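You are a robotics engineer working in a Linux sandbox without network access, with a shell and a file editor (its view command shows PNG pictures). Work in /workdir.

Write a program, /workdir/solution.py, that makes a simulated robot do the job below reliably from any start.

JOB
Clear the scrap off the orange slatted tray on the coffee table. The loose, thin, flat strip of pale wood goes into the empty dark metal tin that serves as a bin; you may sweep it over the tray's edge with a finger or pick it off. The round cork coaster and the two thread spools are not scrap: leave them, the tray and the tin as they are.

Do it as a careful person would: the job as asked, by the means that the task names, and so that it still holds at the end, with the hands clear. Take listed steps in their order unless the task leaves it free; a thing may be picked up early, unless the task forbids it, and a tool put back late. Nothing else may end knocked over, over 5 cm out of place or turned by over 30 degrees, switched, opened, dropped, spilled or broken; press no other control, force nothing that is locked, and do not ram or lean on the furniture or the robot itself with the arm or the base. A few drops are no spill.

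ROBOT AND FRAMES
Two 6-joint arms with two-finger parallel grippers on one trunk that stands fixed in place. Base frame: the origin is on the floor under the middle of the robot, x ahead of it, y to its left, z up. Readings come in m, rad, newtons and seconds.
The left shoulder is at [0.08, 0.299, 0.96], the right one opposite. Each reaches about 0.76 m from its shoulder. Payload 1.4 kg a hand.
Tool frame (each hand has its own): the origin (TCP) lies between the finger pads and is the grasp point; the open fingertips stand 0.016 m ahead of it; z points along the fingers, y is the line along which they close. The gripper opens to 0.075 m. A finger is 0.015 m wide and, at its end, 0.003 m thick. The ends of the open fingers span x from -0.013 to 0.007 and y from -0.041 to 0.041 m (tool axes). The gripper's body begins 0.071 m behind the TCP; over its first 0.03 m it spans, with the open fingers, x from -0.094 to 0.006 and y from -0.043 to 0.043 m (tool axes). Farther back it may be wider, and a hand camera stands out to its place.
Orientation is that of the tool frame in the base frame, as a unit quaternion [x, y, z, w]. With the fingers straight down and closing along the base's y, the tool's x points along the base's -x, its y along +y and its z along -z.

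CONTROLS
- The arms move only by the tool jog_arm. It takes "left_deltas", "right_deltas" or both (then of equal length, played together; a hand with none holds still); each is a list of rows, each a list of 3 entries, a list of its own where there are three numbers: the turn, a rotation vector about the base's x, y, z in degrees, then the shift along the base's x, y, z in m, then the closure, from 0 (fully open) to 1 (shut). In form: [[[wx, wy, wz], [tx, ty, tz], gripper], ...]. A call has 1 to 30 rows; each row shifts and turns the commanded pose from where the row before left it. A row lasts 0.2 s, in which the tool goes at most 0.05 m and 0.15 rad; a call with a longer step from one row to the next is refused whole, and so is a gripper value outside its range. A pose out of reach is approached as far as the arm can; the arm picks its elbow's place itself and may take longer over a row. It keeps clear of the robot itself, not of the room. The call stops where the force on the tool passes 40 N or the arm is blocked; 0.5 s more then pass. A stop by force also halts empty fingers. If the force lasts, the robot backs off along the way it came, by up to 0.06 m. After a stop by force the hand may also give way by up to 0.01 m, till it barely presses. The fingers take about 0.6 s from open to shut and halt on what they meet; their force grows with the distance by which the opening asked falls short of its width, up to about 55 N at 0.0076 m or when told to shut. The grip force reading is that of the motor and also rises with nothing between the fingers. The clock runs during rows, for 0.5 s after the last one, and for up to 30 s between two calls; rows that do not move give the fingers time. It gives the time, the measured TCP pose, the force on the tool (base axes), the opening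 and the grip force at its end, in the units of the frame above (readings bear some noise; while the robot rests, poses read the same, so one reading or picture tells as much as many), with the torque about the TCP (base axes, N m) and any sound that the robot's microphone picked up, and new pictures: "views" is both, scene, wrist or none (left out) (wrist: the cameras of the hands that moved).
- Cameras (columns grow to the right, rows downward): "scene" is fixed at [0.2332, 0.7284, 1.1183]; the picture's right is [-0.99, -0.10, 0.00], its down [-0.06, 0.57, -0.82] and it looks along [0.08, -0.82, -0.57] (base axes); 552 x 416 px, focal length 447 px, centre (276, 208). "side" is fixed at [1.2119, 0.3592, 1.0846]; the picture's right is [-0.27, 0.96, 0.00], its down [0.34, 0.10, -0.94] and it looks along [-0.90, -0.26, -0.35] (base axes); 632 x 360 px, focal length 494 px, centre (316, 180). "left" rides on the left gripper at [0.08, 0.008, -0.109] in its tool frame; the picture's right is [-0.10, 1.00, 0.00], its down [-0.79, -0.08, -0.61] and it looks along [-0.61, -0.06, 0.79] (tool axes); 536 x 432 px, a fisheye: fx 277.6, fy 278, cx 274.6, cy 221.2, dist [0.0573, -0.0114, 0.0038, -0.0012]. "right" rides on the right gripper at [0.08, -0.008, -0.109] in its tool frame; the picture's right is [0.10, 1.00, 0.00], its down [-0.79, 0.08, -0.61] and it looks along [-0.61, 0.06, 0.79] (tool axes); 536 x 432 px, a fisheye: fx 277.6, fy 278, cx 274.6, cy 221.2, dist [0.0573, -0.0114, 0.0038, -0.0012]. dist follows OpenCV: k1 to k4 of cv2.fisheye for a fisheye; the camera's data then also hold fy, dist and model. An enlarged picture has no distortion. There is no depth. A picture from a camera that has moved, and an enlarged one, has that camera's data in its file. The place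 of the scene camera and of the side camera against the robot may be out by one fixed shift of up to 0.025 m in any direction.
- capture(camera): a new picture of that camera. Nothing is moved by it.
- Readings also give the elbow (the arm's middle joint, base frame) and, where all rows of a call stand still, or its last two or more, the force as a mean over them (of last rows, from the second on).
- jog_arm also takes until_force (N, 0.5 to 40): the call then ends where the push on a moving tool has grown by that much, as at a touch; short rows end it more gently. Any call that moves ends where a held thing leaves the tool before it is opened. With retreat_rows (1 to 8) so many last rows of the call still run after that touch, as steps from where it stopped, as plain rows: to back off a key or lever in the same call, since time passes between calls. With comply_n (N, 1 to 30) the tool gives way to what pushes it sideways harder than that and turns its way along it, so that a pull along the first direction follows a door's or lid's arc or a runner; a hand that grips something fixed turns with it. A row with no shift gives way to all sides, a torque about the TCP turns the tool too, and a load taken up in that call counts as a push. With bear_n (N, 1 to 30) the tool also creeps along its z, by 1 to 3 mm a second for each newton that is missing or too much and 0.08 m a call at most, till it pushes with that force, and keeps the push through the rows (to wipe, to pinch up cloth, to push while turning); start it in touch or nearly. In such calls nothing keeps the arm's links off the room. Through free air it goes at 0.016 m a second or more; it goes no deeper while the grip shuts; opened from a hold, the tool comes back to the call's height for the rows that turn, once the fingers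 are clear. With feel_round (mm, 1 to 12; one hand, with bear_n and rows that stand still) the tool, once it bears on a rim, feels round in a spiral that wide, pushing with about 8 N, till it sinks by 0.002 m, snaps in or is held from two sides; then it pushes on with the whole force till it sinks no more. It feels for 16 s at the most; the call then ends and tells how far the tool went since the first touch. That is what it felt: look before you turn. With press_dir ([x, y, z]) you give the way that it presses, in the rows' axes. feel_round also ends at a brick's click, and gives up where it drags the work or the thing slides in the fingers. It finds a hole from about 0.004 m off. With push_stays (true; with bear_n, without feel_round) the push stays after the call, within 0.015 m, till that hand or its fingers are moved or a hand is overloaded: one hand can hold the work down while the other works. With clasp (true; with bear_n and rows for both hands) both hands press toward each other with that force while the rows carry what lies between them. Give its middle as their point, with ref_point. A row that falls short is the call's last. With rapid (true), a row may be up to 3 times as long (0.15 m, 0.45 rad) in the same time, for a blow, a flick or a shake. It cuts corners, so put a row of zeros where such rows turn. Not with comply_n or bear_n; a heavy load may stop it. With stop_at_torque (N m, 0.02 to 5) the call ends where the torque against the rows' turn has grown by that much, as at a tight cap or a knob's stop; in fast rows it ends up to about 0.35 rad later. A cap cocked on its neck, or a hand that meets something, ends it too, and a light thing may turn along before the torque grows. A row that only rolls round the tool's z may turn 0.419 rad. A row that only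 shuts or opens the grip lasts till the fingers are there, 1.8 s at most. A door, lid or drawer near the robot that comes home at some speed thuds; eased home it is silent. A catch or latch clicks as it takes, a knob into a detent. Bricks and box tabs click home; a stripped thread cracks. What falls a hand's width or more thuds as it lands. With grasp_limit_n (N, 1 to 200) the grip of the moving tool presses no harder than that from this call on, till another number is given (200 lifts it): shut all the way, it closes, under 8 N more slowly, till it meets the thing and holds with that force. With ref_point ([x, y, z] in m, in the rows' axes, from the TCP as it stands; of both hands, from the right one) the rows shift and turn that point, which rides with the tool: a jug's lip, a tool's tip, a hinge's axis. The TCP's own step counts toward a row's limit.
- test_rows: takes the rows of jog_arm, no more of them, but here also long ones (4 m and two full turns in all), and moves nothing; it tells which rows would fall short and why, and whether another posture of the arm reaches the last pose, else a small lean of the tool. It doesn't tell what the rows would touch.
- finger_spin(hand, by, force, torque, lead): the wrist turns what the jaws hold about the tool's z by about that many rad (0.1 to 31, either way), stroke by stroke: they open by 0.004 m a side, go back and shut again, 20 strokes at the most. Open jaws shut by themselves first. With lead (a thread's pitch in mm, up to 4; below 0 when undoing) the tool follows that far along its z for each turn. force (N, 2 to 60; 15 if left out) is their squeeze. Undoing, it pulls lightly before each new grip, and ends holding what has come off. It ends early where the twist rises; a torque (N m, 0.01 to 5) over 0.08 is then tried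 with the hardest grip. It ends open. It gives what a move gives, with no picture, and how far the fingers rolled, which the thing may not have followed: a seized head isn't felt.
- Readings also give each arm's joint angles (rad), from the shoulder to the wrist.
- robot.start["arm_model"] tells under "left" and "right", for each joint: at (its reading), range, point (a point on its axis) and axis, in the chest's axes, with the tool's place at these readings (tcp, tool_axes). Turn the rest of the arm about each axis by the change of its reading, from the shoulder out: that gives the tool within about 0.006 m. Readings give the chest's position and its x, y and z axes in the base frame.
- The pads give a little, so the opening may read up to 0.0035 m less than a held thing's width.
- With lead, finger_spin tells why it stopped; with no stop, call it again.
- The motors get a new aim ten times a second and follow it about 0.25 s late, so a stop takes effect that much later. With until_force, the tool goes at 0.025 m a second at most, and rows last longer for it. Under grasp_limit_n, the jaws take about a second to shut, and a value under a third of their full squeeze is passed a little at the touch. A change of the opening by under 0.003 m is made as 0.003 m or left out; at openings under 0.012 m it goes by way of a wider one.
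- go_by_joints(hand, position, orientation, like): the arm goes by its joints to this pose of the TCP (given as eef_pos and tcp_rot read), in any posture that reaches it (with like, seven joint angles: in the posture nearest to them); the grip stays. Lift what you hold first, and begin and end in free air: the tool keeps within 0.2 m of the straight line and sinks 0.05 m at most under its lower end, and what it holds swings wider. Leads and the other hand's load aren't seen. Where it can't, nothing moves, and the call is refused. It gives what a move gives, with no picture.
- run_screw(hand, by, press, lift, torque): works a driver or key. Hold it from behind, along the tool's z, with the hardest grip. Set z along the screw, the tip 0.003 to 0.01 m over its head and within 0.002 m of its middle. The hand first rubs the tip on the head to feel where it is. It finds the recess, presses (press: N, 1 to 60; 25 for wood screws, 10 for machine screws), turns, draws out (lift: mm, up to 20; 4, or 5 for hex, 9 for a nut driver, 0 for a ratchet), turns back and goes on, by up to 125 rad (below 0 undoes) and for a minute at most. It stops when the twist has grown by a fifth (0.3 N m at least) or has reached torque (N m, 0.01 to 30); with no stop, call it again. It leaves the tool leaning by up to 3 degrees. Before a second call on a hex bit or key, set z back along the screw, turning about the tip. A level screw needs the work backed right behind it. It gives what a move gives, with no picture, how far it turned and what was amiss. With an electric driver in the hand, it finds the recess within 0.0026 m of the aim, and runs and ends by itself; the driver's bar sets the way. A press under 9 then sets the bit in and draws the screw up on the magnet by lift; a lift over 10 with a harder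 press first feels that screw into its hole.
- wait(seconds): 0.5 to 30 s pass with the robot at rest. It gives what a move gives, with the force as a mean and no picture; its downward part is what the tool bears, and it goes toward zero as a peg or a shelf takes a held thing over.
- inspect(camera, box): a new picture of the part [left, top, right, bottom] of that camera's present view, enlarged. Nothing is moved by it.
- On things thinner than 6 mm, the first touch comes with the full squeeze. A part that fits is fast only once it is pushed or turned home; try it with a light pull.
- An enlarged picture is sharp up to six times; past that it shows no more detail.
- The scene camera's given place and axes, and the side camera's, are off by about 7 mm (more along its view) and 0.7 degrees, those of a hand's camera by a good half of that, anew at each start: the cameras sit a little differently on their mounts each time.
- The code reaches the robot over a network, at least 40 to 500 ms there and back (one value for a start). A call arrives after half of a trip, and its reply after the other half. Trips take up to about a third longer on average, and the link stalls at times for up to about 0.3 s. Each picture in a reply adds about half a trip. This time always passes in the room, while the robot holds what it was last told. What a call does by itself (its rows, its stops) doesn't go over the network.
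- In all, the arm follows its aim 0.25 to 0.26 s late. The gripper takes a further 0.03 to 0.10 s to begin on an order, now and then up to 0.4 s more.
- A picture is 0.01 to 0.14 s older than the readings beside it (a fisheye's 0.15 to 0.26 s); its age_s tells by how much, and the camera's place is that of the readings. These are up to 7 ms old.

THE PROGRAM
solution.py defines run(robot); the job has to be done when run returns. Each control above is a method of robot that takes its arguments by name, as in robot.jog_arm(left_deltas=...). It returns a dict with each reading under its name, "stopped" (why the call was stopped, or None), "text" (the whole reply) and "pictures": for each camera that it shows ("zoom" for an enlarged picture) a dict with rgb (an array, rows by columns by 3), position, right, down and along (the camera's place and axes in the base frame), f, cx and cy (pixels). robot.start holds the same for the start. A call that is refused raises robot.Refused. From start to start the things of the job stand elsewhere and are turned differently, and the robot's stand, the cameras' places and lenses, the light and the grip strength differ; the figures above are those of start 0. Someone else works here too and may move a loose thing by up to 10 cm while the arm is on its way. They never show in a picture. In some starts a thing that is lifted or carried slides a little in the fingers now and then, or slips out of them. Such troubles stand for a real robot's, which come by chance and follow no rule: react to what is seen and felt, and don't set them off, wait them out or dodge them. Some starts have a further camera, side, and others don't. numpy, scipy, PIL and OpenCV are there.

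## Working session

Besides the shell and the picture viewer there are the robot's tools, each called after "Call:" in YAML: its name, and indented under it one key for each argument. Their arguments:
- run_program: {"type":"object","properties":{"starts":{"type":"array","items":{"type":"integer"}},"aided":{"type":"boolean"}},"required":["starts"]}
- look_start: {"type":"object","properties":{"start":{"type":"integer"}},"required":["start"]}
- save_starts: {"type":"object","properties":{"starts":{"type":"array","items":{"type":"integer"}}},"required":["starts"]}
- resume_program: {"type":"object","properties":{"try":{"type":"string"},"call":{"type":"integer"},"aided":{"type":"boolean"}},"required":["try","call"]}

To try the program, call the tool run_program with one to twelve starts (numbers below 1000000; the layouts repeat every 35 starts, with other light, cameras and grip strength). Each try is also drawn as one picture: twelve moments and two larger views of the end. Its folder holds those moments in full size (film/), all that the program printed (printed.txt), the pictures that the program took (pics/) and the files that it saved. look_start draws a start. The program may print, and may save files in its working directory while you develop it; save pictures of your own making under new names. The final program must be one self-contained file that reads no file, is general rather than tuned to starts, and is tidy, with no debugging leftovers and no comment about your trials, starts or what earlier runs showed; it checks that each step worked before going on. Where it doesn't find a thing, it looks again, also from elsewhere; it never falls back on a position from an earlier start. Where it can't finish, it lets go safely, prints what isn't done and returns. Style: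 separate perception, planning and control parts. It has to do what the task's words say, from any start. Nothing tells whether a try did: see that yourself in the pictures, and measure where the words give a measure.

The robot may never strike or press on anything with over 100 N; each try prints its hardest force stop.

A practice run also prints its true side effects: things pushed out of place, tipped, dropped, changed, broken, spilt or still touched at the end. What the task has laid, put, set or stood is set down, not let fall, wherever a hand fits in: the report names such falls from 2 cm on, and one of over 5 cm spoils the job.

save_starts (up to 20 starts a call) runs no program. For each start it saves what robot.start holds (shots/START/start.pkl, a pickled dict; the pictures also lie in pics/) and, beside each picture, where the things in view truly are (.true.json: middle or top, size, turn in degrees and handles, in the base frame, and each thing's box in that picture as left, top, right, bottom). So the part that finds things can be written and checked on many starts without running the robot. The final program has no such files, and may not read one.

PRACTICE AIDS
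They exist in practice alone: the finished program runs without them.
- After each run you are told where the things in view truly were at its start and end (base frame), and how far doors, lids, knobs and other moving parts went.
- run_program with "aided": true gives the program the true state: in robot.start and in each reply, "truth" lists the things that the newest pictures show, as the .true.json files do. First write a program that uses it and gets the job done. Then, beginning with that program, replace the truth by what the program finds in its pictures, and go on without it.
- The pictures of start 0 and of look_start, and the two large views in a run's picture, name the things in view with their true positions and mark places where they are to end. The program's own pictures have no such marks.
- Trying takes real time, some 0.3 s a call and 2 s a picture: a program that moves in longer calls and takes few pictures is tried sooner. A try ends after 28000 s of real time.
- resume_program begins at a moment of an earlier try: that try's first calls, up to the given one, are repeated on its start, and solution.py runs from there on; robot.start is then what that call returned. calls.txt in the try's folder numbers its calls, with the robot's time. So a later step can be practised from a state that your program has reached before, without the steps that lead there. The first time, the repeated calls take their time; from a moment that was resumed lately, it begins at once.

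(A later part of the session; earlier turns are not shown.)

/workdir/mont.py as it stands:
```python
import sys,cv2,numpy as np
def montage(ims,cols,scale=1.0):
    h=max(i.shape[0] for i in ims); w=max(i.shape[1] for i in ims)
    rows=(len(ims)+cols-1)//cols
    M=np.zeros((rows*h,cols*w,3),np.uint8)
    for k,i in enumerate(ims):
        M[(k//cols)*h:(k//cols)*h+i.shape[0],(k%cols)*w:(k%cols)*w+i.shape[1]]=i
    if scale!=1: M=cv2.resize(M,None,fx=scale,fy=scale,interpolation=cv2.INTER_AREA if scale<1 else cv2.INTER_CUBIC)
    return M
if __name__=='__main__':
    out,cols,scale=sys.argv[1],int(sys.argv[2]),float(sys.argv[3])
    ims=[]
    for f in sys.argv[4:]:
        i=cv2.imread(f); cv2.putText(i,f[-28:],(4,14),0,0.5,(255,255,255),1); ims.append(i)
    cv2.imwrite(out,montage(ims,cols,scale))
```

View /workdir/v/a.png

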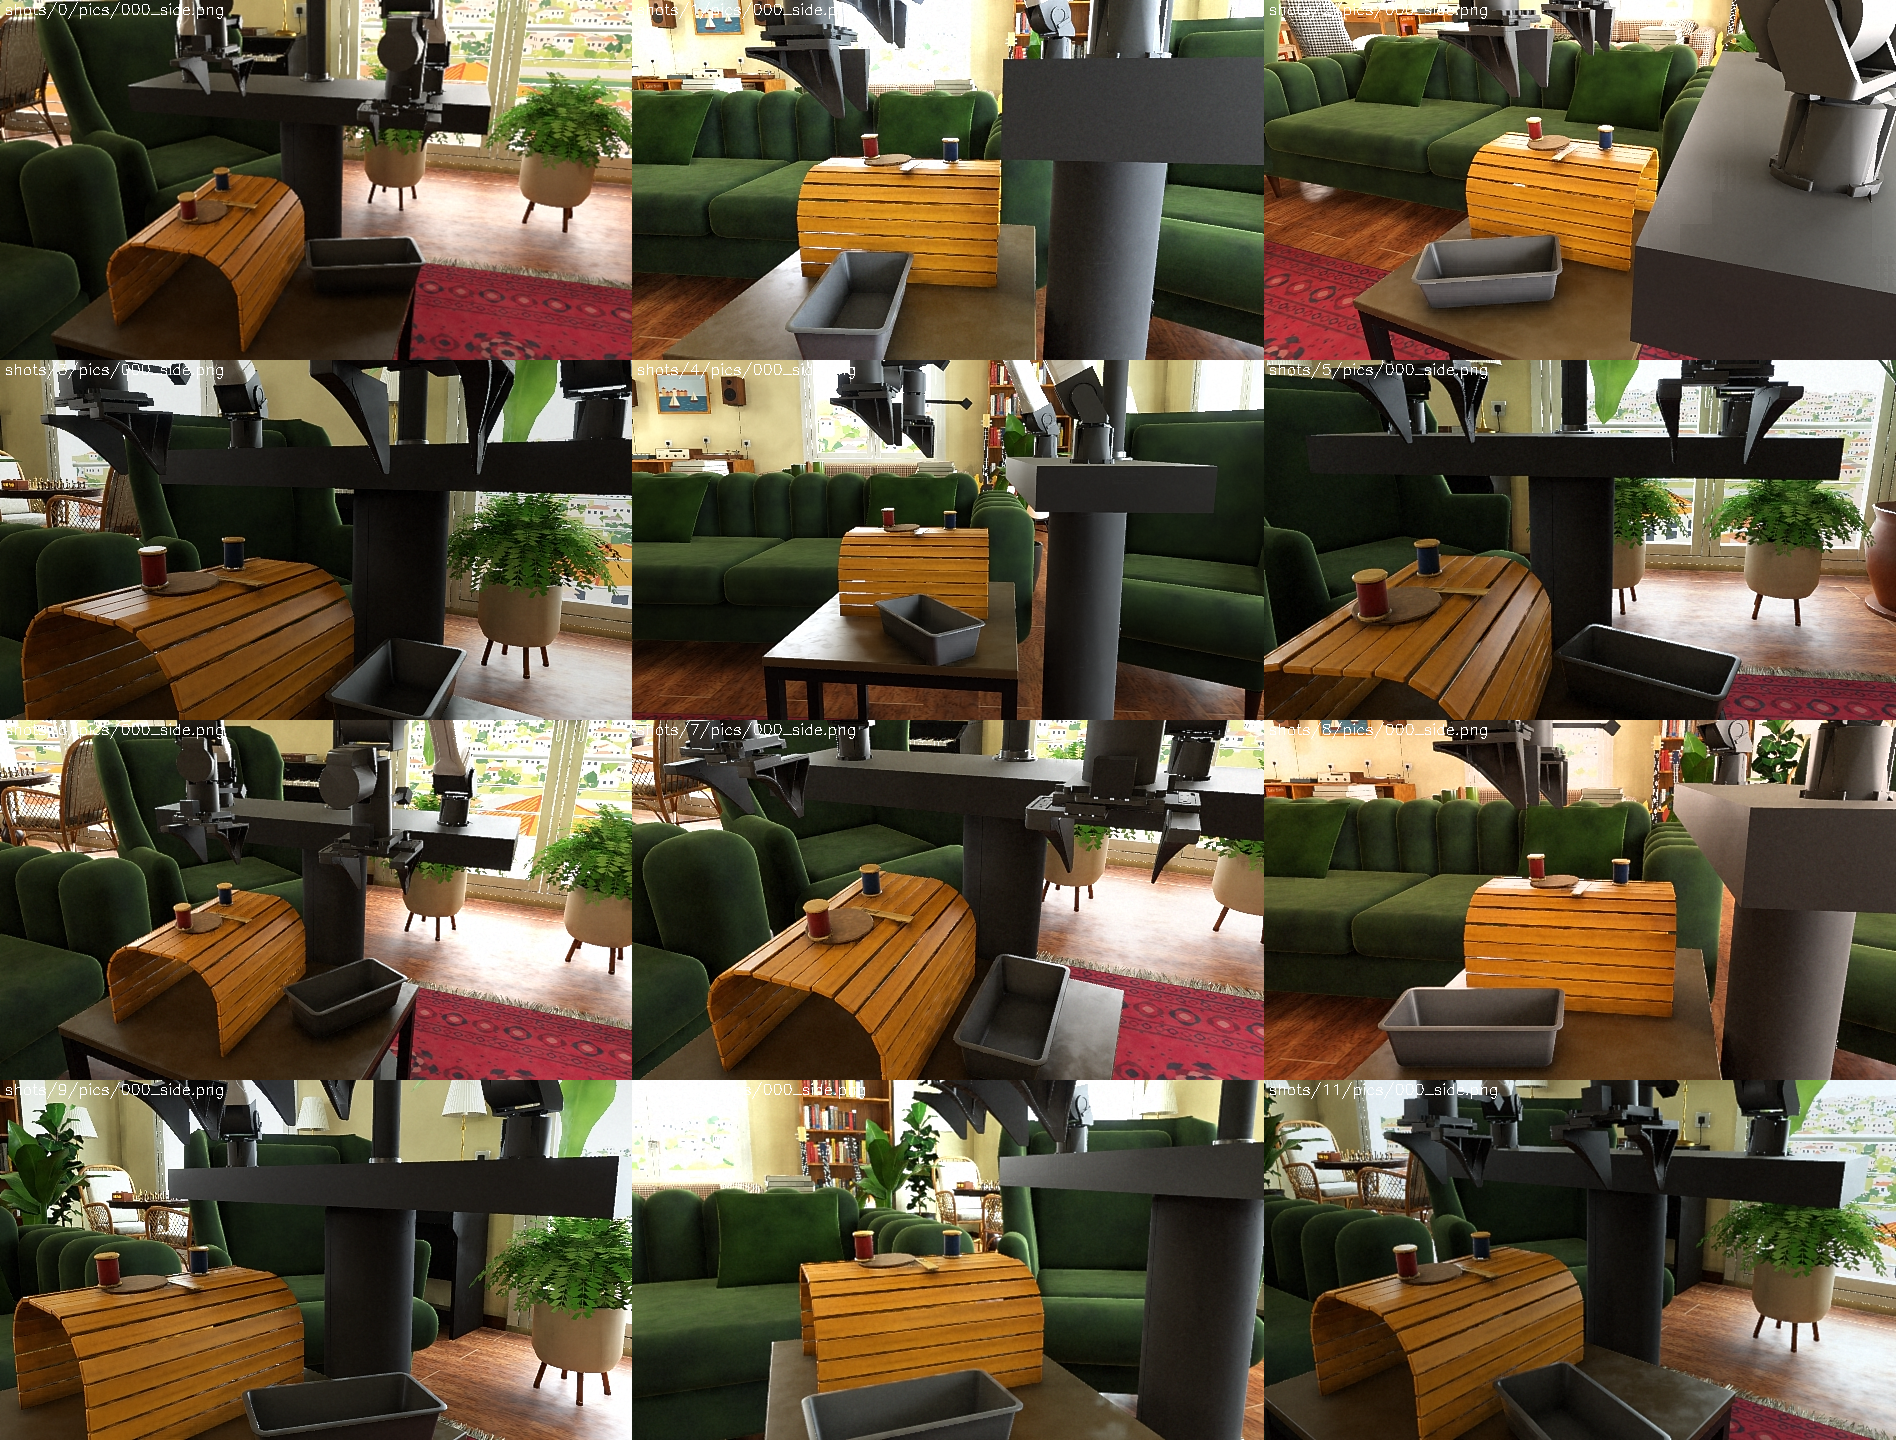

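View /workdir/v/b.png

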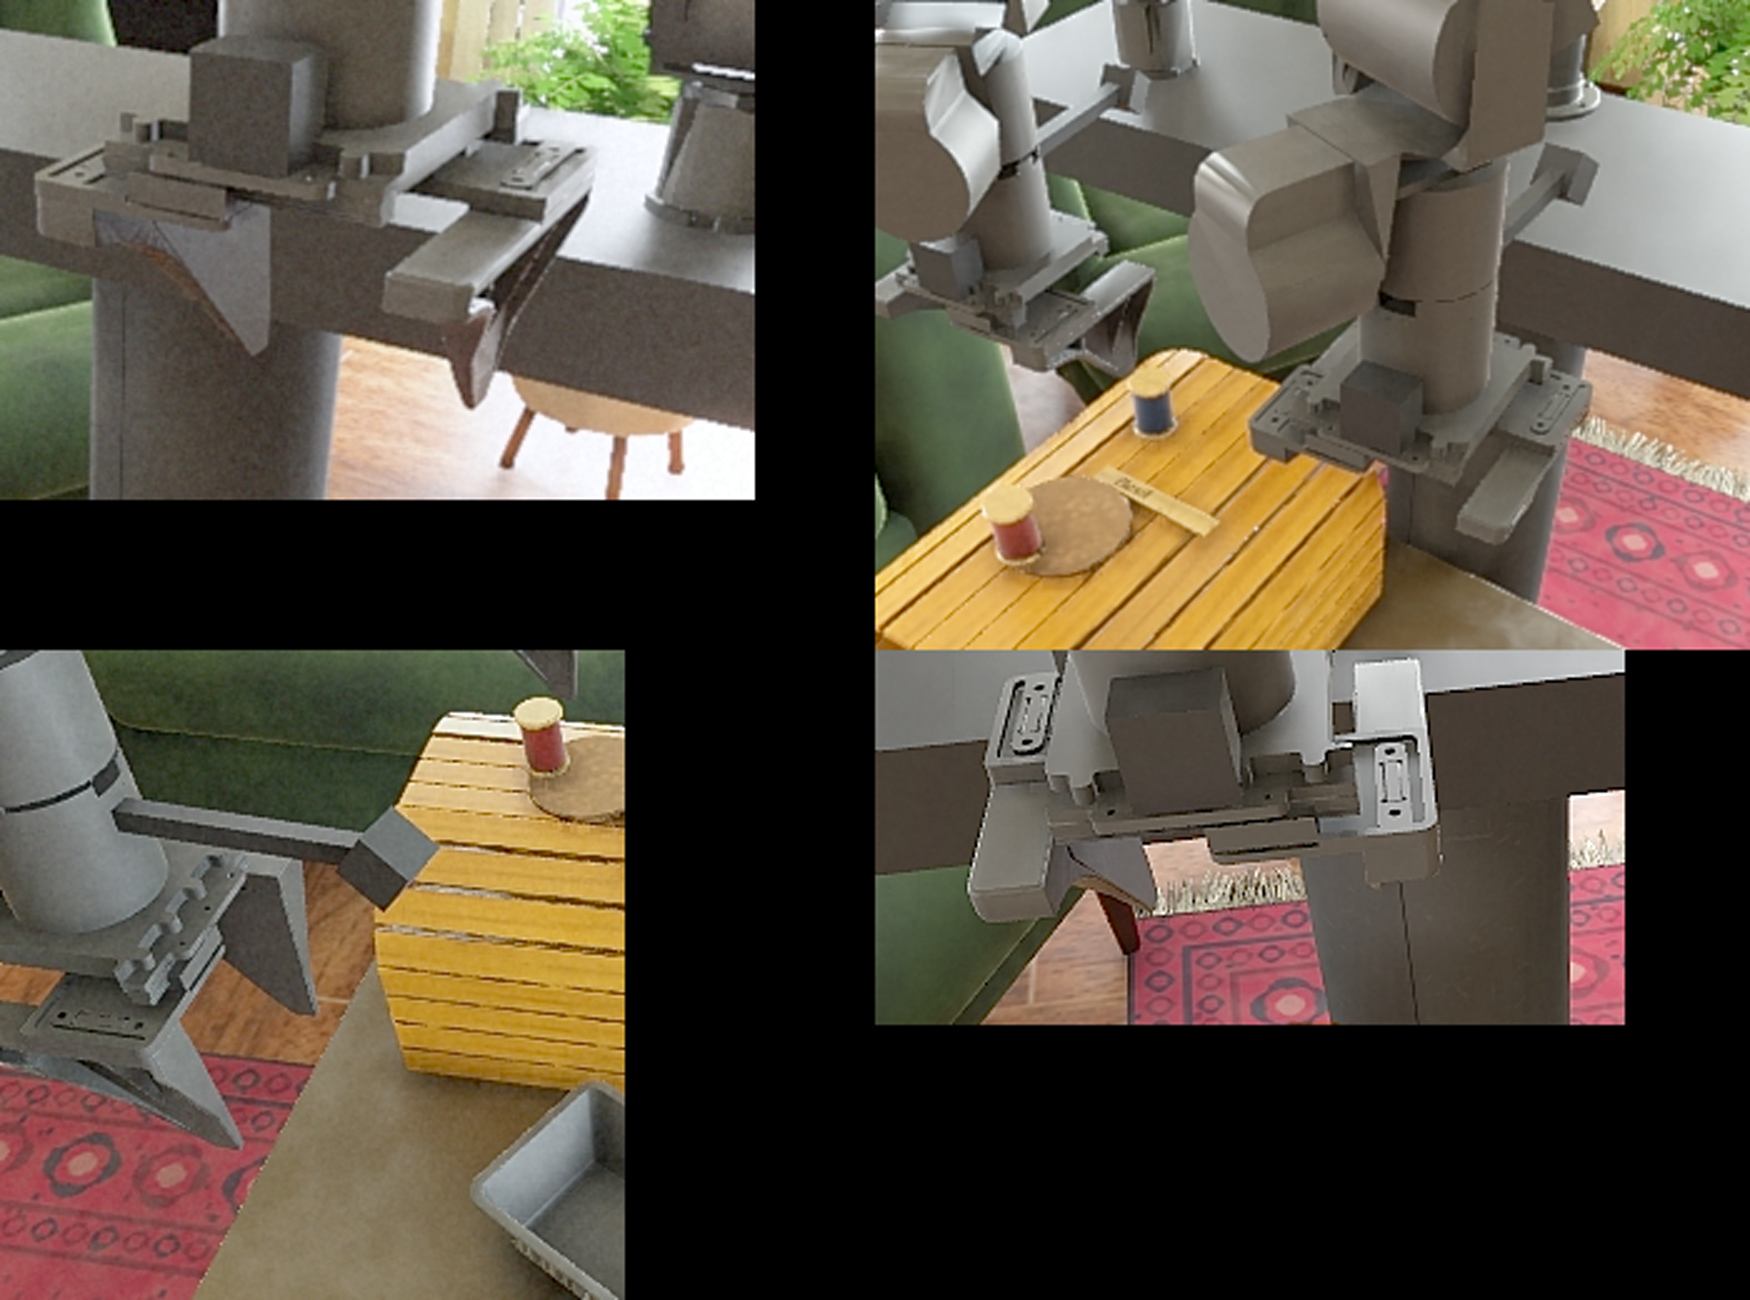

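```bash
cd /workdir; cat > geo.py <<'E'
import numpy as np, cv2, pickle, json, glob
from scipy.spatial.transform import Rotation as Rot
def axes(p): return np.stack([p['right'],p['down'],p['along']],1).astype(float)
def project(p,X):
    X=np.asarray(X,float); c=(X-np.asarray(p['position']))@axes(p)
    if p.get('model')=='fisheye':
        r=np.hypot(c[...,0],c[...,1]); th=np.arctan2(r,c[...,2]); k=p['dist']; t2=th*th
        d=th*(1+t2*(k[0]+t2*(k[1]+t2*(k[2]+t2*k[3]))))/np.maximum(r,1e-12)
        return np.stack([p['cx']+p['f']*d*c[...,0],p['cy']+p['fy']*d*c[...,1]],-1)
    return np.stack([p['cx']+p['f']*c[...,0]/c[...,2],p['cy']+p.get('fy',p['f'])*c[...,1]/c[...,2]],-1)
def rays(p,uv):
    uv=np.asarray(uv,float); x=(uv[...,0]-p['cx'])/p['f']; y=(uv[...,1]-p['cy'])/p.get('fy',p['f'])
    if p.get('model')=='fisheye':
        d=np.maximum(np.hypot(x,y),1e-12); th=d.copy(); k=p['dist']
        for _ in range(12):
            t2=th*th; th=d/(1+t2*(k[0]+t2*(k[1]+t2*(k[2]+t2*k[3]))))
        c=np.stack([np.sin(th)*x/d,np.sin(th)*y/d,np.cos(th)],-1)
    else:
        c=np.stack([x,y,np.ones_like(x)],-1); c/=np.linalg.norm(c,axis=-1,keepdims=True)
    return c@axes(p).T
def load(s): return pickle.load(open(f'/workdir/shots/{s}/start.pkl','rb'))
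def truth(s):
    th={}
    for f in glob.glob(f'/workdir/shots/{s}/pics/*.true.json'):
        for t in json.load(open(f))['things']: th[(t['name'],tuple(t['centre']))]=t
    return list(th.values())
def rect(t,z=None):
    c=np.array(t['centre'],float); a=np.radians(t['yaw']); u=np.array([np.cos(a),np.sin(a),0]); v=np.array([-u[1],u[0],0])
    if z is not None: c[2]=z
    return np.array([c+i*u*t['size'][0]/2+j*v*t['size'][1]/2 for i,j in[(-1,-1),(1,-1),(1,1),(-1,1)]])
E
python3 -c "
from geo import *
np.set_printoptions(precision=4,suppress=True,linewidth=200)
for s in range(35):
    d=load(s)
    h='left'
    p=d['pictures'][h]; R=Rot.from_quat(d[h+'_tcp_rot']).as_matrix()
    print(s,R.T@(p['position']-d[h+'_eef_pos']),(R.T@p['along']),R.T@p['right'],p['f'],p['cx'],p['cy'],p['rgb'].shape,p.get('model'),p.get('dist'))
ims=[]
from mont import montage
for s in range(12):
    d=load(s); p=d['pictures']['right']; im=p['rgb'][...,::-1].copy()
    for t in truth(s):
        if t['name'] in('plant label','loaf tin'):
            c=rect(t,t['centre'][2]+t['size'][2]/2); P=np.concatenate([np.linspace(c[i],c[(i+1)%4],10) for i in range(4)])
            cv2.polylines(im,[(project(p,P)*16).astype(np.int32)],True,(255,255,0),1,cv2.LINE_AA,4)
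    ims.append(im[:260,100:])
cv2.imwrite('v/a.png',montage(ims,4))
"
```

```text
0 [ 0.0797  0.0086 -0.1106] [-0.6105 -0.0581  0.7898] [-0.0975  0.9952 -0.0022] 277.6 274.6 221.2 (432, 536, 3) fisheye [ 0.0573 -0.0114  0.0038 -0.0012]
1 [ 0.0798  0.0088 -0.1102] [-0.6107 -0.0587  0.7897] [-0.098   0.9952 -0.0017] 277.6 274.6 221.2 (432, 536, 3) fisheye [ 0.0573 -0.0114  0.0038 -0.0012]
2 [ 0.08    0.0089 -0.1103] [-0.6106 -0.0592  0.7897] [-0.0962  0.9954  0.0004] 277.6 274.6 221.2 (432, 536, 3) fisheye [ 0.0573 -0.0114  0.0038 -0.0012]
3 [ 0.08    0.0088 -0.1103] [-0.6098 -0.0603  0.7903] [-0.0984  0.9951 -0.    ] 277.6 274.6 221.2 (432, 536, 3) fisheye [ 0.0573 -0.0114  0.0038 -0.0012]
4 [ 0.0795  0.0086 -0.1103] [-0.6091 -0.0591  0.7909] [-0.0967  0.9953 -0.0002] 277.6 274.6 221.2 (432, 536, 3) fisheye [ 0.0573 -0.0114  0.0038 -0.0012]
5 [ 0.0797  0.0089 -0.1103] [-0.6092 -0.0591  0.7909] [-0.0968  0.9953 -0.0002] 277.6 274.6 221.2 (432, 536, 3) fisheye [ 0.0573 -0.0114  0.0038 -0.0012]
6 [ 0.0796  0.0089 -0.1105] [-0.6097 -0.0588  0.7905] [-0.0976  0.9952 -0.0011] 277.6 274.6 221.2 (432, 536, 3) fisheye [ 0.0573 -0.0114  0.0038 -0.0012]
7 [ 0.0794  0.0088 -0.1105] [-0.6094 -0.0604  0.7905] [-0.0967  0.9953  0.0015] 277.6 274.6 221.2 (432, 536, 3) fisheye [ 0.0573 -0.0114  0.0038 -0.0012]
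8 [ 0.0796  0.0088 -0.1104] [-0.6073 -0.0589  0.7923] [-0.0967  0.9953 -0.0002] 277.6 274.6 221.2 (432, 536, 3) fisheye [ 0.0573 -0.0114  0.0038 -0.0012]
9 [ 0.0799  0.0086 -0.1102] [-0.6103 -0.0601  0.7899] [-0.0987  0.9951 -0.0005] 277.6 274.6 221.2 (432, 536, 3) fisheye [ 0.0573 -0.0114  0.0038 -0.0012]
10 [ 0.0799  0.0087 -0.1105] [-0.6091 -0.0601  0.7908] [-0.0973  0.9952  0.0007] 277.6 274.6 221.2 (432, 536, 3) fisheye [ 0.0573 -0.0114  0.0038 -0.0012]
11 [ 0.08    0.0089 -0.1101] [-0.6105 -0.0614  0.7896] [-0.0964  0.9953  0.0029] 277.6 274.6 221.2 (432, 536, 3) fisheye [ 0.0573 -0.0114  0.0038 -0.0012]
12 [ 0.0799  0.0089 -0.1102] [-0.609  -0.0606  0.7908] [-0.0972  0.9953  0.0014] 277.6 274.6 221.2 (432, 536, 3) fisheye [ 0.0573 -0.0114  0.0038 -0.0012]
13 [ 0.0787  0.0089 -0.1097] [-0.609  -0.0595  0.791 ] [-0.0974  0.9952 -0.0001] 277.6 274.6 221.2 (432, 536, 3) fisheye [ 0.0573 -0.0114  0.0038 -0.0012]
14 [ 0.0796  0.0085 -0.1104] [-0.609  -0.0589  0.791 ] [-0.0976  0.9952 -0.0009] 277.6 274.6 221.2 (432, 536, 3) fisheye [ 0.0573 -0.0114  0.0038 -0.0012]
15 [ 0.0795  0.0087 -0.1105] [-0.6106 -0.0595  0.7897] [-0.0979  0.9953 -0.0007] 277.6 274.6 221.2 (432, 536, 3) fisheye [ 0.0573 -0.0114  0.0038 -0.0012]
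16 [ 0.0798  0.0089 -0.1103] [-0.6098 -0.0592  0.7903] [-0.0978  0.9952 -0.0008] 277.6 274.6 221.2 (432, 536, 3) fisheye [ 0.0573 -0.0114  0.0038 -0.0012]
17 [ 0.0796  0.0087 -0.1104] [-0.609  -0.0594  0.7909] [-0.0961  0.9954  0.0008] 277.6 274.6 221.2 (432, 536, 3) fisheye [ 0.0573 -0.0114  0.0038 -0.0012]
18 [ 0.0797  0.0086 -0.1107] [-0.6095 -0.0586  0.7906] [-0.0983  0.9951 -0.002 ] 277.6 274.6 221.2 (432, 536, 3) fisheye [ 0.0573 -0.0114  0.0038 -0.0012]
19 [ 0.0795  0.0088 -0.1109] [-0.6086 -0.06    0.7911] [-0.0968  0.9953  0.0009] 277.6 274.6 221.2 (432, 536, 3) fisheye [ 0.0573 -0.0114  0.0038 -0.0012]
20 [ 0.0796  0.0089 -0.1106] [-0.6085 -0.0596  0.7913] [-0.0973  0.9953  0.0002] 277.6 274.6 221.2 (432, 536, 3) fisheye [ 0.0573 -0.0114  0.0038 -0.0012]
21 [ 0.0797  0.0089 -0.1101] [-0.6095 -0.0611  0.7904] [-0.0973  0.9952  0.002 ] 277.6 274.6 221.2 (432, 536, 3) fisheye [ 0.0573 -0.0114  0.0038 -0.0012]
22 [ 0.0793  0.009  -0.1107] [-0.6089 -0.0607  0.791 ] [-0.0969  0.9953  0.0018] 277.6 274.6 221.2 (432, 536, 3) fisheye [ 0.0573 -0.0114  0.0038 -0.0012]
23 [ 0.0795  0.0088 -0.1103] [-0.6094 -0.0616  0.7904] [-0.0986  0.9952  0.0016] 277.6 274.6 221.2 (432, 536, 3) fisheye [ 0.0573 -0.0114  0.0038 -0.0012]
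24 [ 0.0799  0.0089 -0.1107] [-0.6084 -0.0616  0.7912] [-0.0989  0.9951  0.0015] 277.6 274.6 221.2 (432, 536, 3) fisheye [ 0.0573 -0.0114  0.0038 -0.0012]
25 [ 0.0797  0.0087 -0.1107] [-0.6062 -0.0582  0.7931] [-0.0962  0.9953 -0.0004] 277.6 274.6 221.2 (432, 536, 3) fisheye [ 0.0573 -0.0114  0.0038 -0.0012]
26 [ 0.08    0.0087 -0.1104] [-0.6091 -0.0619  0.7907] [-0.0993  0.9951  0.0013] 277.6 274.6 221.2 (432, 536, 3) fisheye [ 0.0573 -0.0114  0.0038 -0.0012]
27 [ 0.0799  0.0087 -0.11  ] [-0.6089 -0.061   0.791 ] [-0.0985  0.9951  0.0009] 277.6 274.6 221.2 (432, 536, 3) fisheye [ 0.0573 -0.0114  0.0038 -0.0012]
28 [ 0.0798  0.0086 -0.1106] [-0.6082 -0.0589  0.7915] [-0.0961  0.9954  0.0003] 277.6 274.6 221.2 (432, 536, 3) fisheye [ 0.0573 -0.0114  0.0038 -0.0012]
29 [ 0.0793  0.0087 -0.1104] [-0.6096 -0.0596  0.7905] [-0.0975  0.9952 -0.0002] 277.6 274.6 221.2 (432, 536, 3) fisheye [ 0.0573 -0.0114  0.0038 -0.0012]
30 [ 0.0797  0.0086 -0.1105] [-0.6094 -0.0613  0.7905] [-0.0987  0.9951  0.0011] 277.6 274.6 221.2 (432, 536, 3) fisheye [ 0.0573 -0.0114  0.0038 -0.0012]
31 [ 0.0795  0.0088 -0.1106] [-0.6099 -0.058   0.7903] [-0.0946  0.9955  0.0002] 277.6 274.6 221.2 (432, 536, 3) fisheye [ 0.0573 -0.0114  0.0038 -0.0012]
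32 [ 0.0796  0.0086 -0.1105] [-0.6092 -0.0599  0.7908] [-0.0971  0.9952  0.0006] 277.6 274.6 221.2 (432, 536, 3) fisheye [ 0.0573 -0.0114  0.0038 -0.0012]
33 [ 0.0797  0.0087 -0.1104] [-0.6109 -0.0594  0.7894] [-0.0999  0.995  -0.0025] 277.6 274.6 221.2 (432, 536, 3) fisheye [ 0.0573 -0.0114  0.0038 -0.0012]
34 [ 0.0801  0.0089 -0.1102] [-0.6107 -0.0603  0.7895] [-0.0967  0.9954  0.0013] 277.6 274.6 221.2 (432, 536, 3) fisheye [ 0.0573 -0.0114  0.0038 -0.0012]
```

View /workdir/v/a.png

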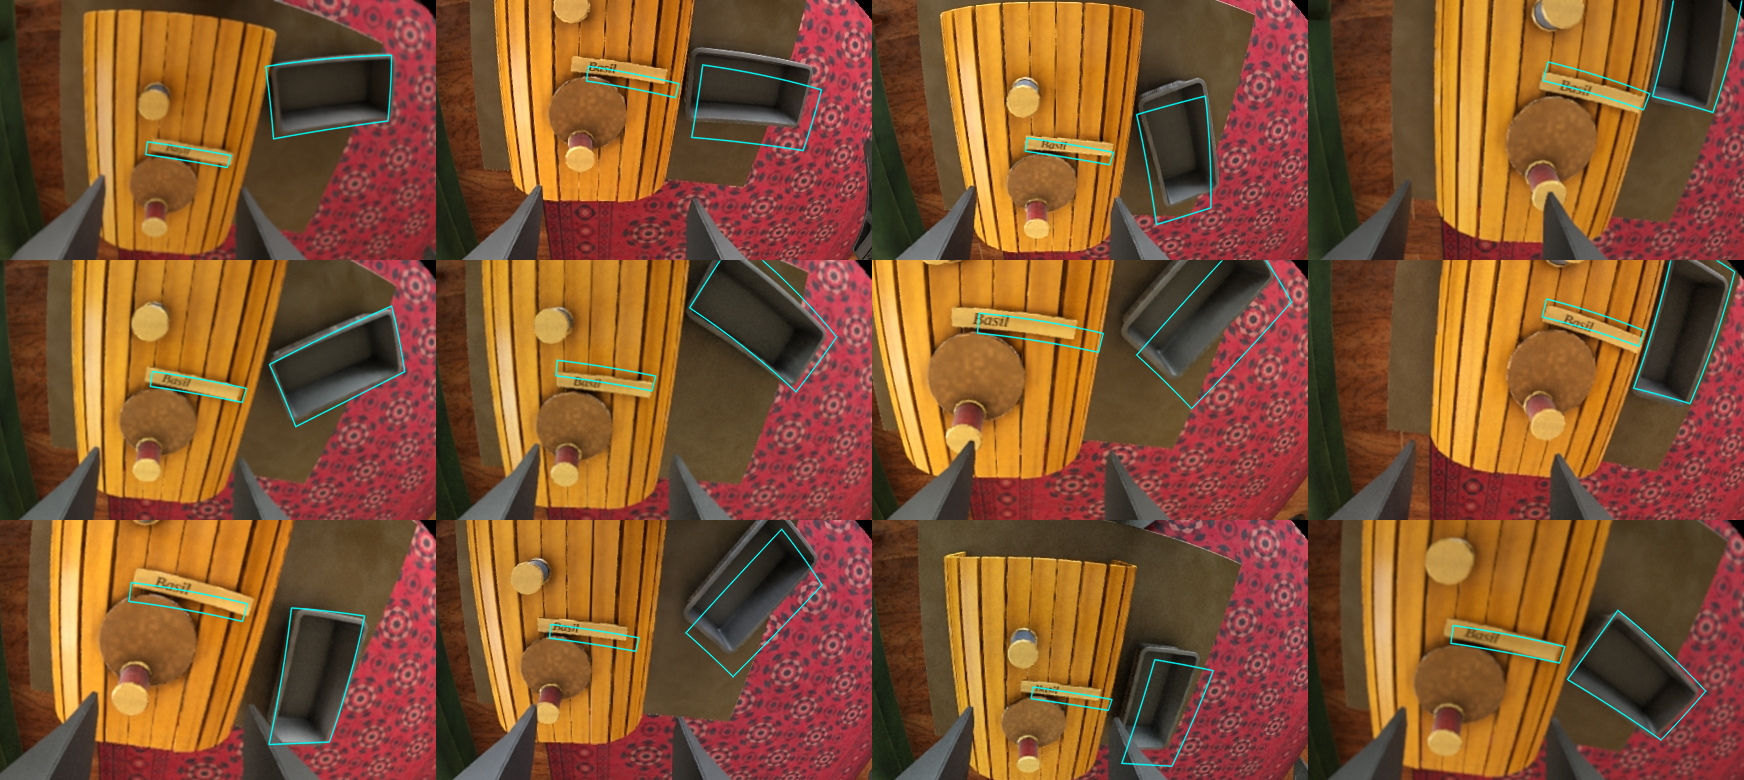

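```bash
cd /workdir; cat > exp_common.py <<'E'
import numpy as np, pickle
from scipy.spatial.transform import Rotation as Rot
np.set_printoptions(precision=4,suppress=True,linewidth=200)
LOG=[]
def down(yaw):
    return Rot.from_euler('z',yaw,degrees=True)*Rot.from_quat([0,1,0,0])
class Arm:
    def __init__(s,robot,h):
        s.r=robot; s.h=h; s.last=robot.start; s.g=0.0
    @property
    def p(s): return np.array(s.last[s.h+'_eef_pos'])
    @property
    def R(s): return Rot.from_quat(s.last[s.h+'_tcp_rot'])
    def show(s,tag):
        l=s.last; h=s.h
        print(tag,'t',l['t'],'p',s.p,'rv',(s.R*down(0).inv()).as_rotvec(degrees=True).round(1),'F',l[h+'_wrist_force'],'w',l[h+'_grip_width'],'gf',l[h+'_grip_force'],'stop',l['stopped'])
        LOG.append((tag,l))
    def rows(s,rows,tag='',**kw):
        kw.setdefault('views','none')
        s.last=s.r.jog_arm(**{s.h+'_deltas':rows},**kw); s.show(tag); return s.last
    def by(s,d,w=(0,0,0),g=None,step=0.03,n=1,still=0,tag='',**kw):
        if g is not None: s.g=g
        d=np.array(d,float); w=np.array(w,float)
        n=int(max(n,np.ceil(np.linalg.norm(d)/step),np.ceil(np.linalg.norm(w)/7)))
        return s.rows([[list(w/n),list(d/n),s.g]]*n+[[[0,0,0],[0,0,0],s.g]]*still,tag,**kw)
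    def to(s,p,R=None,**kw):
        w=(0,0,0) if R is None else (R*s.R.inv()).as_rotvec(degrees=True)
        return s.by(np.array(p)-s.p,w,**kw)
def thing(rep,name):
    return [t for t in rep['truth'] if t['name']==name][0]
def dump():
    pickle.dump(LOG,open('log.pkl','wb'))
E
cat > e1.py <<'E'
def run(robot):
    try: go(robot)
    finally: dump()
def go(robot):
    print(type(robot.start['truth']), str(robot.start['truth'])[:300])
    L=Arm(robot,'left'); R=Arm(robot,'right')
    lab=thing(robot.start,'plant label'); tin=thing(robot.start,'loaf tin')
    R.to([0.32,-0.42,0.92],tag='park')
    c=np.array(lab['centre']); u=np.array([np.cos(np.radians(86)),np.sin(np.radians(86)),0])
    L.last=R.last
    L.to([0.38,0.18,0.86],down(-20),tag='survey',views='both',still=2)
    print(L.last['text'])
    g=c+u*0.035
    L.to(g+[0,0,0.15],down(-94),tag='hi',views='wrist',still=2)
    L.by([0,0,0],tag='still',still=2)
    L.to(g+[0,0,0.15],down(-94),tag='hi2',still=2)
    L.to(g+[0,0,0.08],down(-94),tag='mid',views='wrist',still=2)
    L.to(g+[0,0,0.04],down(-94),tag='low',g=0.4,views='both',still=2)
    z=robot.inspect(camera='left',box=[150,60,400,260]); LOG.append(('zoom',z)); print(z['text']); print({k:(v if k!='rgb' else v.shape) for k,v in z['pictures']['zoom'].items()})
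    for i in range(14):
        L.by([0,0,-0.004],tag='down%d'%i,still=2,views='wrist' if i%3==2 else 'none')
    L.by([0,0,0],g=1,tag='shut',still=3,views='both',grasp_limit_n=20)
    L.by([0,0,0.06],tag='lift',step=0.015,still=2,views='both')
    t=np.array(tin['centre']); yaw=tin['yaw']
    a=(yaw-180+0)%180-180+0
    if a<-130: a+=180
    print('yaw',a)
    Rt=down(a); xt=Rt.apply([1,0,0])
    L.to([t[0]+xt[0]*.035,t[1]+xt[1]*.035,0.74],Rt,tag='overtin',still=2,views='both')
    L.to([t[0]+xt[0]*.035,t[1]+xt[1]*.035,0.62],Rt,tag='overtin2',still=2,views='both')
    L.to([t[0]+xt[0]*.035,t[1]+xt[1]*.035,0.54],Rt,tag='overtin3',still=2,views='both')
    L.by([0,0,-0.07],step=0.004,tag='touch',until_force=6,views='both')
    print(L.last['text'])
    L.by([0,0,0],g=0.6,tag='open',still=2,views='wrist')
    L.by([0,0,0.14],tag='up',still=2,views='both')
E
cat exp_common.py e1.py > solution.py
```

```text
(no output)
```

Call:
run_program:
  starts: [0]
  aided: true

```text
start 0: the program ran to its end; ended at 57 s after 30 calls; force stops 0; side effects: none; picture: runs/003_start0/film.png
truly, at the start (base frame, m): plant label middle [0.388, -0.057, 0.675], turned 86.0 degrees; loaf tin middle [0.289, 0.2, 0.515], turned -70.0 degrees; thread spool middle [0.32, -0.11, 0.696], turned 90.0 degrees; thread spool middle [0.482, -0.1, 0.703], turned 90.0 degrees; cork coaster middle [0.445, -0.092, 0.677], turned 90.0 degrees; slatted sofa arm tray middle [0.4, -0.09, 0.577], turned -180.0 degrees
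truly, at the end (base frame, m): plant label middle [0.297, 0.192, 0.485], turned 111.0 degrees; loaf tin middle [0.29, 0.202, 0.515], turned -70.0 degrees; coffee table middle [0.4, -0.005, 0.242], turned 87.0 degrees; slatted sofa arm tray middle [0.4, -0.09, 0.577], turned -180.0 degrees; thread spool middle [0.32, -0.11, 0.696], turned 90.0 degrees; cork coaster middle [0.445, -0.092, 0.677], turned 90.0 degrees; thread spool middle [0.481, -0.099, 0.703], turned 90.0 degrees
v [  0.9   1.4 -93.9] F [-4.7, 5.0, 8.8] w 0.0448 gf 0.0 stop None
down10 t 30.6 p [ 0.3878 -0.0211  0.6899] rv [  0.9   1.8 -93.9] F [-5.9, 5.4, 10.3] w 0.0448 gf 0.0 stop None
down11 t 31.9 p [ 0.3881 -0.0212  0.6897] rv [  1.    1.9 -93.9] F [-6.3, 5.2, 11.8] w 0.0448 gf 0.0 stop None
down12 t 33.4 p [ 0.388  -0.0211  0.6895] rv [  1.2   1.9 -93.9] F [-6.1, 5.1, 11.9] w 0.0448 gf 0.1 stop None
down13 t 34.7 p [ 0.388  -0.0212  0.6892] rv [  1.3   2.1 -93.8] F [-6.8, 5.0, 13.7] w 0.0445 gf 0.1 stop None
shut t 39.0 p [ 0.3984 -0.0227  0.6886] rv [  3.3   0.1 -94.1] F [-3.8, 3.9, 11.8] w 0.0174 gf 16.4 stop None
lift t 41.2 p [ 0.3862 -0.0153  0.7033] rv [  1.2   2.3 -94.3] F [0.3, -0.6, -2.1] w 0.0174 gf 16.2 stop None
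yaw -70.0
overtin t 44.6 p [0.2789 0.2279 0.7484] rv [  0.2  -0.5 -70. ] F [2.3, -1.9, -1.4] w 0.0174 gf 16.1 stop None
overtin2 t 46.9 p [0.2781 0.2324 0.6236] rv [ -0.1  -0.9 -69.8] F [-0.1, -1.1, 2.9] w 0.0174 gf 16.4 stop None
overtin3 t 48.9 p [0.278  0.2324 0.5397] rv [ -0.2  -0.2 -70. ] F [-1.1, 0.2, 2.4] w 0.0174 gf 15.7 stop None
touch t 52.3 p [0.2755 0.2334 0.5013] rv [ -0.2   0.5 -70. ] F [0.5, -1.3, 1.7] w 0.0174 gf 16.1 stop stopped in row 12 (left hand): the force on the tool changed by as much as was asked; the commanded pose now lies on the row's line, as far along as the tool got
t: 52.3
left_eef_pos: [0.2755, 0.2334, 0.5013]
left_tcp_rot: [0.573, 0.819, -0.002, -0.004]
left_wrist_force: [0.5, -1.3, 1.7]
left_ft_torque: [0.01, 0.06, -0.03]
left_grip_width: 0.0174
left_grip_force: 16.1
left_joint angles: [0.436, 1.447, 0.0, 2.035, -0.333, 1.567, -0.787]
left_elbow: [0.3159, 0.1812, 0.992]
right_eef_pos: [0.3186, -0.4192, 0.9203]
right_tcp_rot: [-0.001, 1.0, -0.002, 0.001]
right_wrist_force: [0.4, -0.4, -1.0]
right_ft_torque: [-0.01, 0.0, -0.02]
right_grip_width: 0.075
right_grip_force: 0.0
right_joint angles: [-0.374, 0.225, 0.0, 1.813, 1.101, 1.573, -0.377]
right_elbow: [0.1329, -0.329, 1.2169]
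left joints allow a turn about the tool's z of: [1.222, -3.142]
chest position: [-0.0, -0.0, 0.9602]
chest axes: [[1.0, 0.0, 0.0], [0.0, 1.0, 0.0], [0.0, 0.0, 1.0]]
stopped in row 12 (left hand): the force on the tool changed by as much as was asked; the commanded pose now lies on the row's line, as far along as the tool got
open t 54.0 p [0.2722 0.2339 0.5018] rv [ -0.7   0.6 -70. ] F [-0.3, -1.0, 1.2] w 0.0305 gf 0.1 stop None
up t 56.3 p [0.2754 0.2338 0.6381] rv [ -0.7   0.2 -70. ] F [1.4, -0.5, -3.2] w 0.0305 gf 0.1 stop None
```

```bash
cd /workdir; ls runs/003_start0 runs/003_start0/*/ | head -90; cut -c1-260 runs/003_start0/printed.txt | head -60
```

```text
runs/003_start0:
calls.txt
film
film.png
log.pkl
pics
printed.txt
solution.py

runs/003_start0/film/:
00_0s.png
01_5s.png
02_15s.png
03_21s.png
04_26s.png
05_32s.png
06_41s.png
07_45s.png
08_47s.png
09_49s.png
10_56s.png
11_57s.png

runs/003_start0/pics/:
000_left.json
000_left.png
000_right.json
000_right.png
000_scene.json
000_scene.png
000_side.json
000_side.png
002_left.json
002_left.png
002_scene.json
002_scene.png
003_left.json
003_left.png
007_left.json
007_left.png
008_left.json
008_left.png
008_scene.json
008_scene.png
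009_zoom.json
009_zoom.png
012_left.json
012_left.png
016_left.json
016_left.png
020_left.json
020_left.png
023_left.json
023_left.png
027_left.json
027_left.png
027_scene.json
027_scene.png
028_left.json
028_left.png
028_scene.json
028_scene.png
029_left.json
029_left.png
029_scene.json
029_scene.png
030_left.json
030_left.png
030_scene.json
030_scene.png
031_left.json
031_left.png
031_scene.json
031_scene.png
032_left.json
032_left.png
032_scene.json
032_scene.png
033_left.json
033_left.png
034_left.json
034_left.png
034_scene.json
034_scene.png
<class 'list'> [{'name': 'plant label', 'centre': [0.388, -0.057, 0.675], 'size': [0.11, 0.018, 0.003], 'yaw': 86.0, 'tilt': 2, 'foot_top_z': [0.672, 0.679]}, {'name': 'loaf tin', 'centre': [0.289, 0.2, 0.515], 'size': [0.25, 0.13, 0.07], 'yaw': -70.0, 'tilt':
park t 3.0 p [ 0.318  -0.4196  0.9202] rv [-0.1  0.   0.1] F [-0.6, 0.4, -0.8] w 0.075 gf 0.0 stop None
survey t 5.0 p [0.3782 0.18   0.8566] rv [  0.1   0.5 -19.8] F [-1.0, 0.3, -1.2] w 0.075 gf 0.1 stop None
t: 5.0
left_eef_pos: [0.3782, 0.18, 0.8566]
left_tcp_rot: [0.172, 0.985, 0.001, -0.004]
left_wrist_force: [-1.0, 0.3, -1.2]
left_mean force: [-2.9, 0.7, -1.47]
left_ft_torque: [0.02, -0.05, 0.04]
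left_grip_width: 0.075
left_grip_force: 0.1
left_joint angles: [0.36, 0.522, 0.0, 1.665, 0.963, 1.571, 0.014]
left_elbow: [0.202, 0.247, 1.189]
right_eef_pos: [0.3183, -0.4194, 0.9201]
right_tcp_rot: [-0.001, 1.0, -0.001, 0.0]
right_wrist_force: [-1.9, 2.4, -1.0]
right_mean force: [-2.61, 1.53, -0.81]
right_ft_torque: [-0.09, -0.02, -0.04]
right_grip_width: 0.075
right_grip_force: 0.1
right_joint angles: [-0.375, 0.225, 0.0, 1.813, 1.103, 1.573, -0.377]
right_elbow: [0.134, -0.3289, 1.2171]
left joints allow a turn about the tool's z of: [2.094, -2.094]
chest position: [-0.0, -0.0, 0.9602]
chest axes: [[1.0, 0.0, 0.0], [0.0, 1.0, 0.0], [0.0, 0.0, 1.0]]
hi t 8.6 p [ 0.3935 -0.0215  0.8295] rv [ -0.4  -0.6 -93.6] F [-5.1, 4.5, -0.2] w 0.075 gf 0.0 stop None
still t 10.1 p [ 0.3932 -0.0219  0.8296] rv [ -0.5  -0.8 -93.7] F [0.2, -0.2, 0.2] w 0.075 gf 0.1 stop None
hi2 t 11.4 p [ 0.3911 -0.0224  0.8276] rv [ -0.4  -0.1 -94. ] F [-1.6, 1.5, 0.8] w 0.075 gf 0.0 stop None
mid t 13.2 p [ 0.3909 -0.0244  0.7578] rv [ -0.1  -0.5 -94.1] F [-1.0, 0.7, 1.2] w 0.075 gf 0.1 stop None
low t 14.9 p [ 0.3873 -0.0209  0.7126] rv [  0.4   0.8 -94.1] F [-2.1, 1.7, 1.1] w 0.0451 gf 0.0 stop None
1.81 times; it has an f, cx and cy of its own
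{'position': array([0.4022, 0.0566, 0.8242]), 'right': array([ 0.9857, -0.1682, -0.0065]), 'down': array([-0.1303, -0.788 ,  0.6017]), 'along': array([-0.1063, -0.5923, -0.7987]), 'f': 503.1, 'cx': 266.8, 'cy': 402.9, 'age_s': 0.198, 'rgb': (536, 536, 3)}
down0 t 16.8 p [ 0.3871 -0.0211  0.7084] rv [  0.4   0.8 -94.1] F [-5.3, 6.0, 3.2] w 0.0451 gf 0.0 stop None
down1 t 18.1 p [ 0.3866 -0.0197  0.7031] rv [  0.4   1.2 -94. ] F [-4.2, 3.9, 1.4] w 0.0451 gf 0.1 stop None
down2 t 19.5 p [ 0.3883 -0.0214  0.7005] rv [  0.4   0.6 -94. ] F [-6.3, 6.7, 2.6] w 0.0451 gf 0.1 stop None
down3 t 21.0 p [ 0.3873 -0.0205  0.6958] rv [  0.4   0.9 -94. ] F [-3.1, 3.0, 2.5] w 0.0451 gf 0.1 stop None
down4 t 22.3 p [ 0.387  -0.0203  0.6917] rv [  0.4   1.2 -94. ] F [-3.8, 4.3, 2.0] w 0.0451 gf 0.1 stop None
down5 t 23.7 p [ 0.3873 -0.0207  0.6912] rv [  0.4   1.  -94. ] F [-3.3, 5.6, 2.3] w 0.0451 gf 0.0 stop None
down6 t 25.1 p [ 0.3875 -0.0208  0.6909] rv [  0.4   1.  -94. ] F [-4.6, 3.6, 3.2] w 0.0448 gf 0.1 stop None
down7 t 26.5 p [ 0.3874 -0.021   0.6907] rv [  0.5   1.2 -94. ] F [-4.2, 5.8, 6.3] w 0.0448 gf 0.0 stop None
down8 t 27.8 p [ 0.3875 -0.0212  0.6903] rv [  0.6   1.3 -93.9] F [-6.7, 6.3, 6.9] w 0.0448 gf 0.0 stop None
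down9 t 29.3 p [ 0.3876 -0.0211  0.69  ] rv [  0.9   1.4 -93.9] F [-4.7, 5.0, 8.8] w 0.0448 gf 0.0 stop None
down10 t 30.6 p [ 0.3878 -0.0211  0.6899] rv [  0.9   1.8 -93.9] F [-5.9, 5.4, 10.3] w 0.0448 gf 0.0 stop None
down11 t 31.9 p [ 0.3881 -0.0212  0.6897] rv [  1.    1.9 -93.9] F [-6.3, 5.2, 11.8] w 0.0448 gf 0.0 stop None
down12 t 33.4 p [ 0.388  -0.0211  0.6895] rv [  1.2   1.9 -93.9] F [-6.1, 5.1, 11.9] w 0.0448 gf 0.1 stop None
down13 t 34.7 p [ 0.388  -0.0212  0.6892] rv [  1.3   2.1 -93.8] F [-6.8, 5.0, 13.7] w 0.0445 gf 0.1 stop None
shut t 39.0 p [ 0.3984 -0.0227  0.6886] rv [  3.3   0.1 -94.1] F [-3.8, 3.9, 11.8] w 0.0174 gf 16.4 stop None
lift t 41.2 p [ 0.3862 -0.0153  0.7033] rv [  1.2   2.3 -94.3] F [0.3, -0.6, -2.1] w 0.0174 gf 16.2 stop None
yaw -70.0
overtin t 44.6 p [0.2789 0.2279 0.7484] rv [  0.2  -0.5 -70. ] F [2.3, -1.9, -1.4] w 0.0174 gf 16.1 stop None
overtin2 t 46.9 p [0.2781 0.2324 0.6236] rv [ -0.1  -0.9 -69.8] F [-0.1, -1.1, 2.9] w 0.0174 gf 16.4 stop None
overtin3 t 48.9 p [0.278  0.2324 0.5397] rv [ -0.2  -0.2 -70. ] F [-1.1, 0.2, 2.4] w 0.0174 gf 15.7 stop None
touch t 52.3 p [0.2755 0.2334 0.5013] rv [ -0.2   0.5 -70. ] F [0.5, -1.3, 1.7] w 0.0174 gf 16.1 stop stopped in row 12 (left hand): the force on the tool changed by as much as was asked; the commanded pose now lies on the row's line, as far along as the tool 
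t: 52.3
left_eef_pos: [0.2755, 0.2334, 0.5013]
left_tcp_rot: [0.573, 0.819, -0.002, -0.004]
left_wrist_force: [0.5, -1.3, 1.7]
left_ft_torque: [0.01, 0.06, -0.03]
left_grip_width: 0.0174
left_grip_force: 16.1
```

View /workdir/runs/003_start0/film.png

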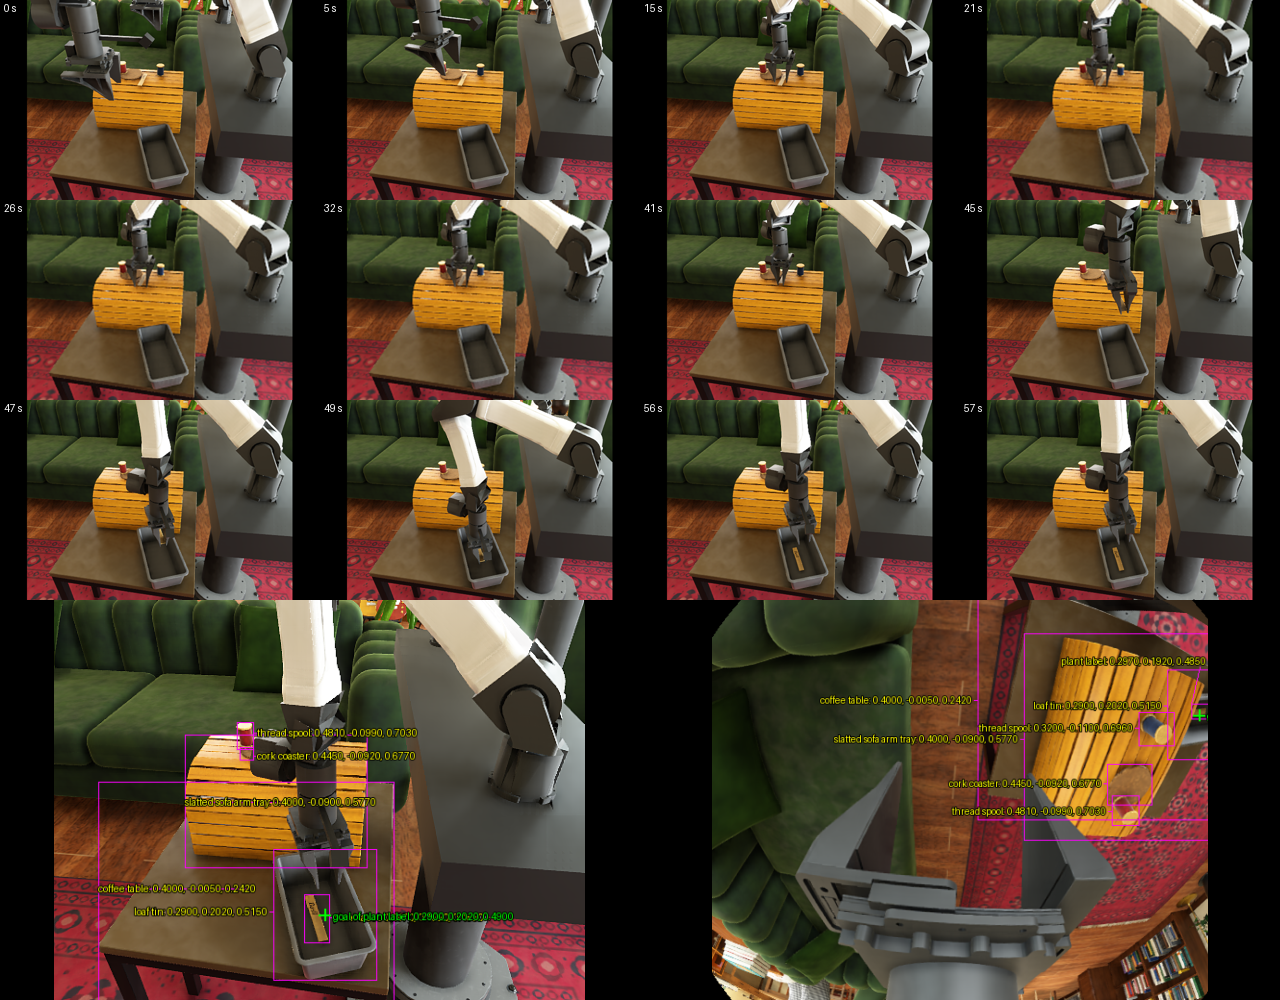

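```bash
cd /workdir/runs/003_start0/pics; python3 /workdir/mont.py /workdir/v/a.png 4 0.9 002_left.png 003_left.png 007_left.png 008_left.png 009_zoom.png 016_left.png 027_left.png 028_left.png 029_left.png 030_left.png 032_left.png 034_left.png; cat ../calls.txt | cut -c1-150 | head -8; cat 009_zoom.json
```

```text
1 3.0 s jog_arm
2 5.0 s jog_arm
3 8.6 s jog_arm
4 10.1 s jog_arm
5 11.4 s jog_arm
6 13.2 s jog_arm
7 14.9 s jog_arm
8 15.3 s inspect
{"position": [0.4022, 0.0566, 0.8242], "right": [0.9857, -0.1682, -0.0065], "down": [-0.1303, -0.788, 0.6017], "along": [-0.1063, -0.5923, -0.7987], "f": 503.1, "cx": 266.8, "cy": 402.9, "age_s": 0.198}
```

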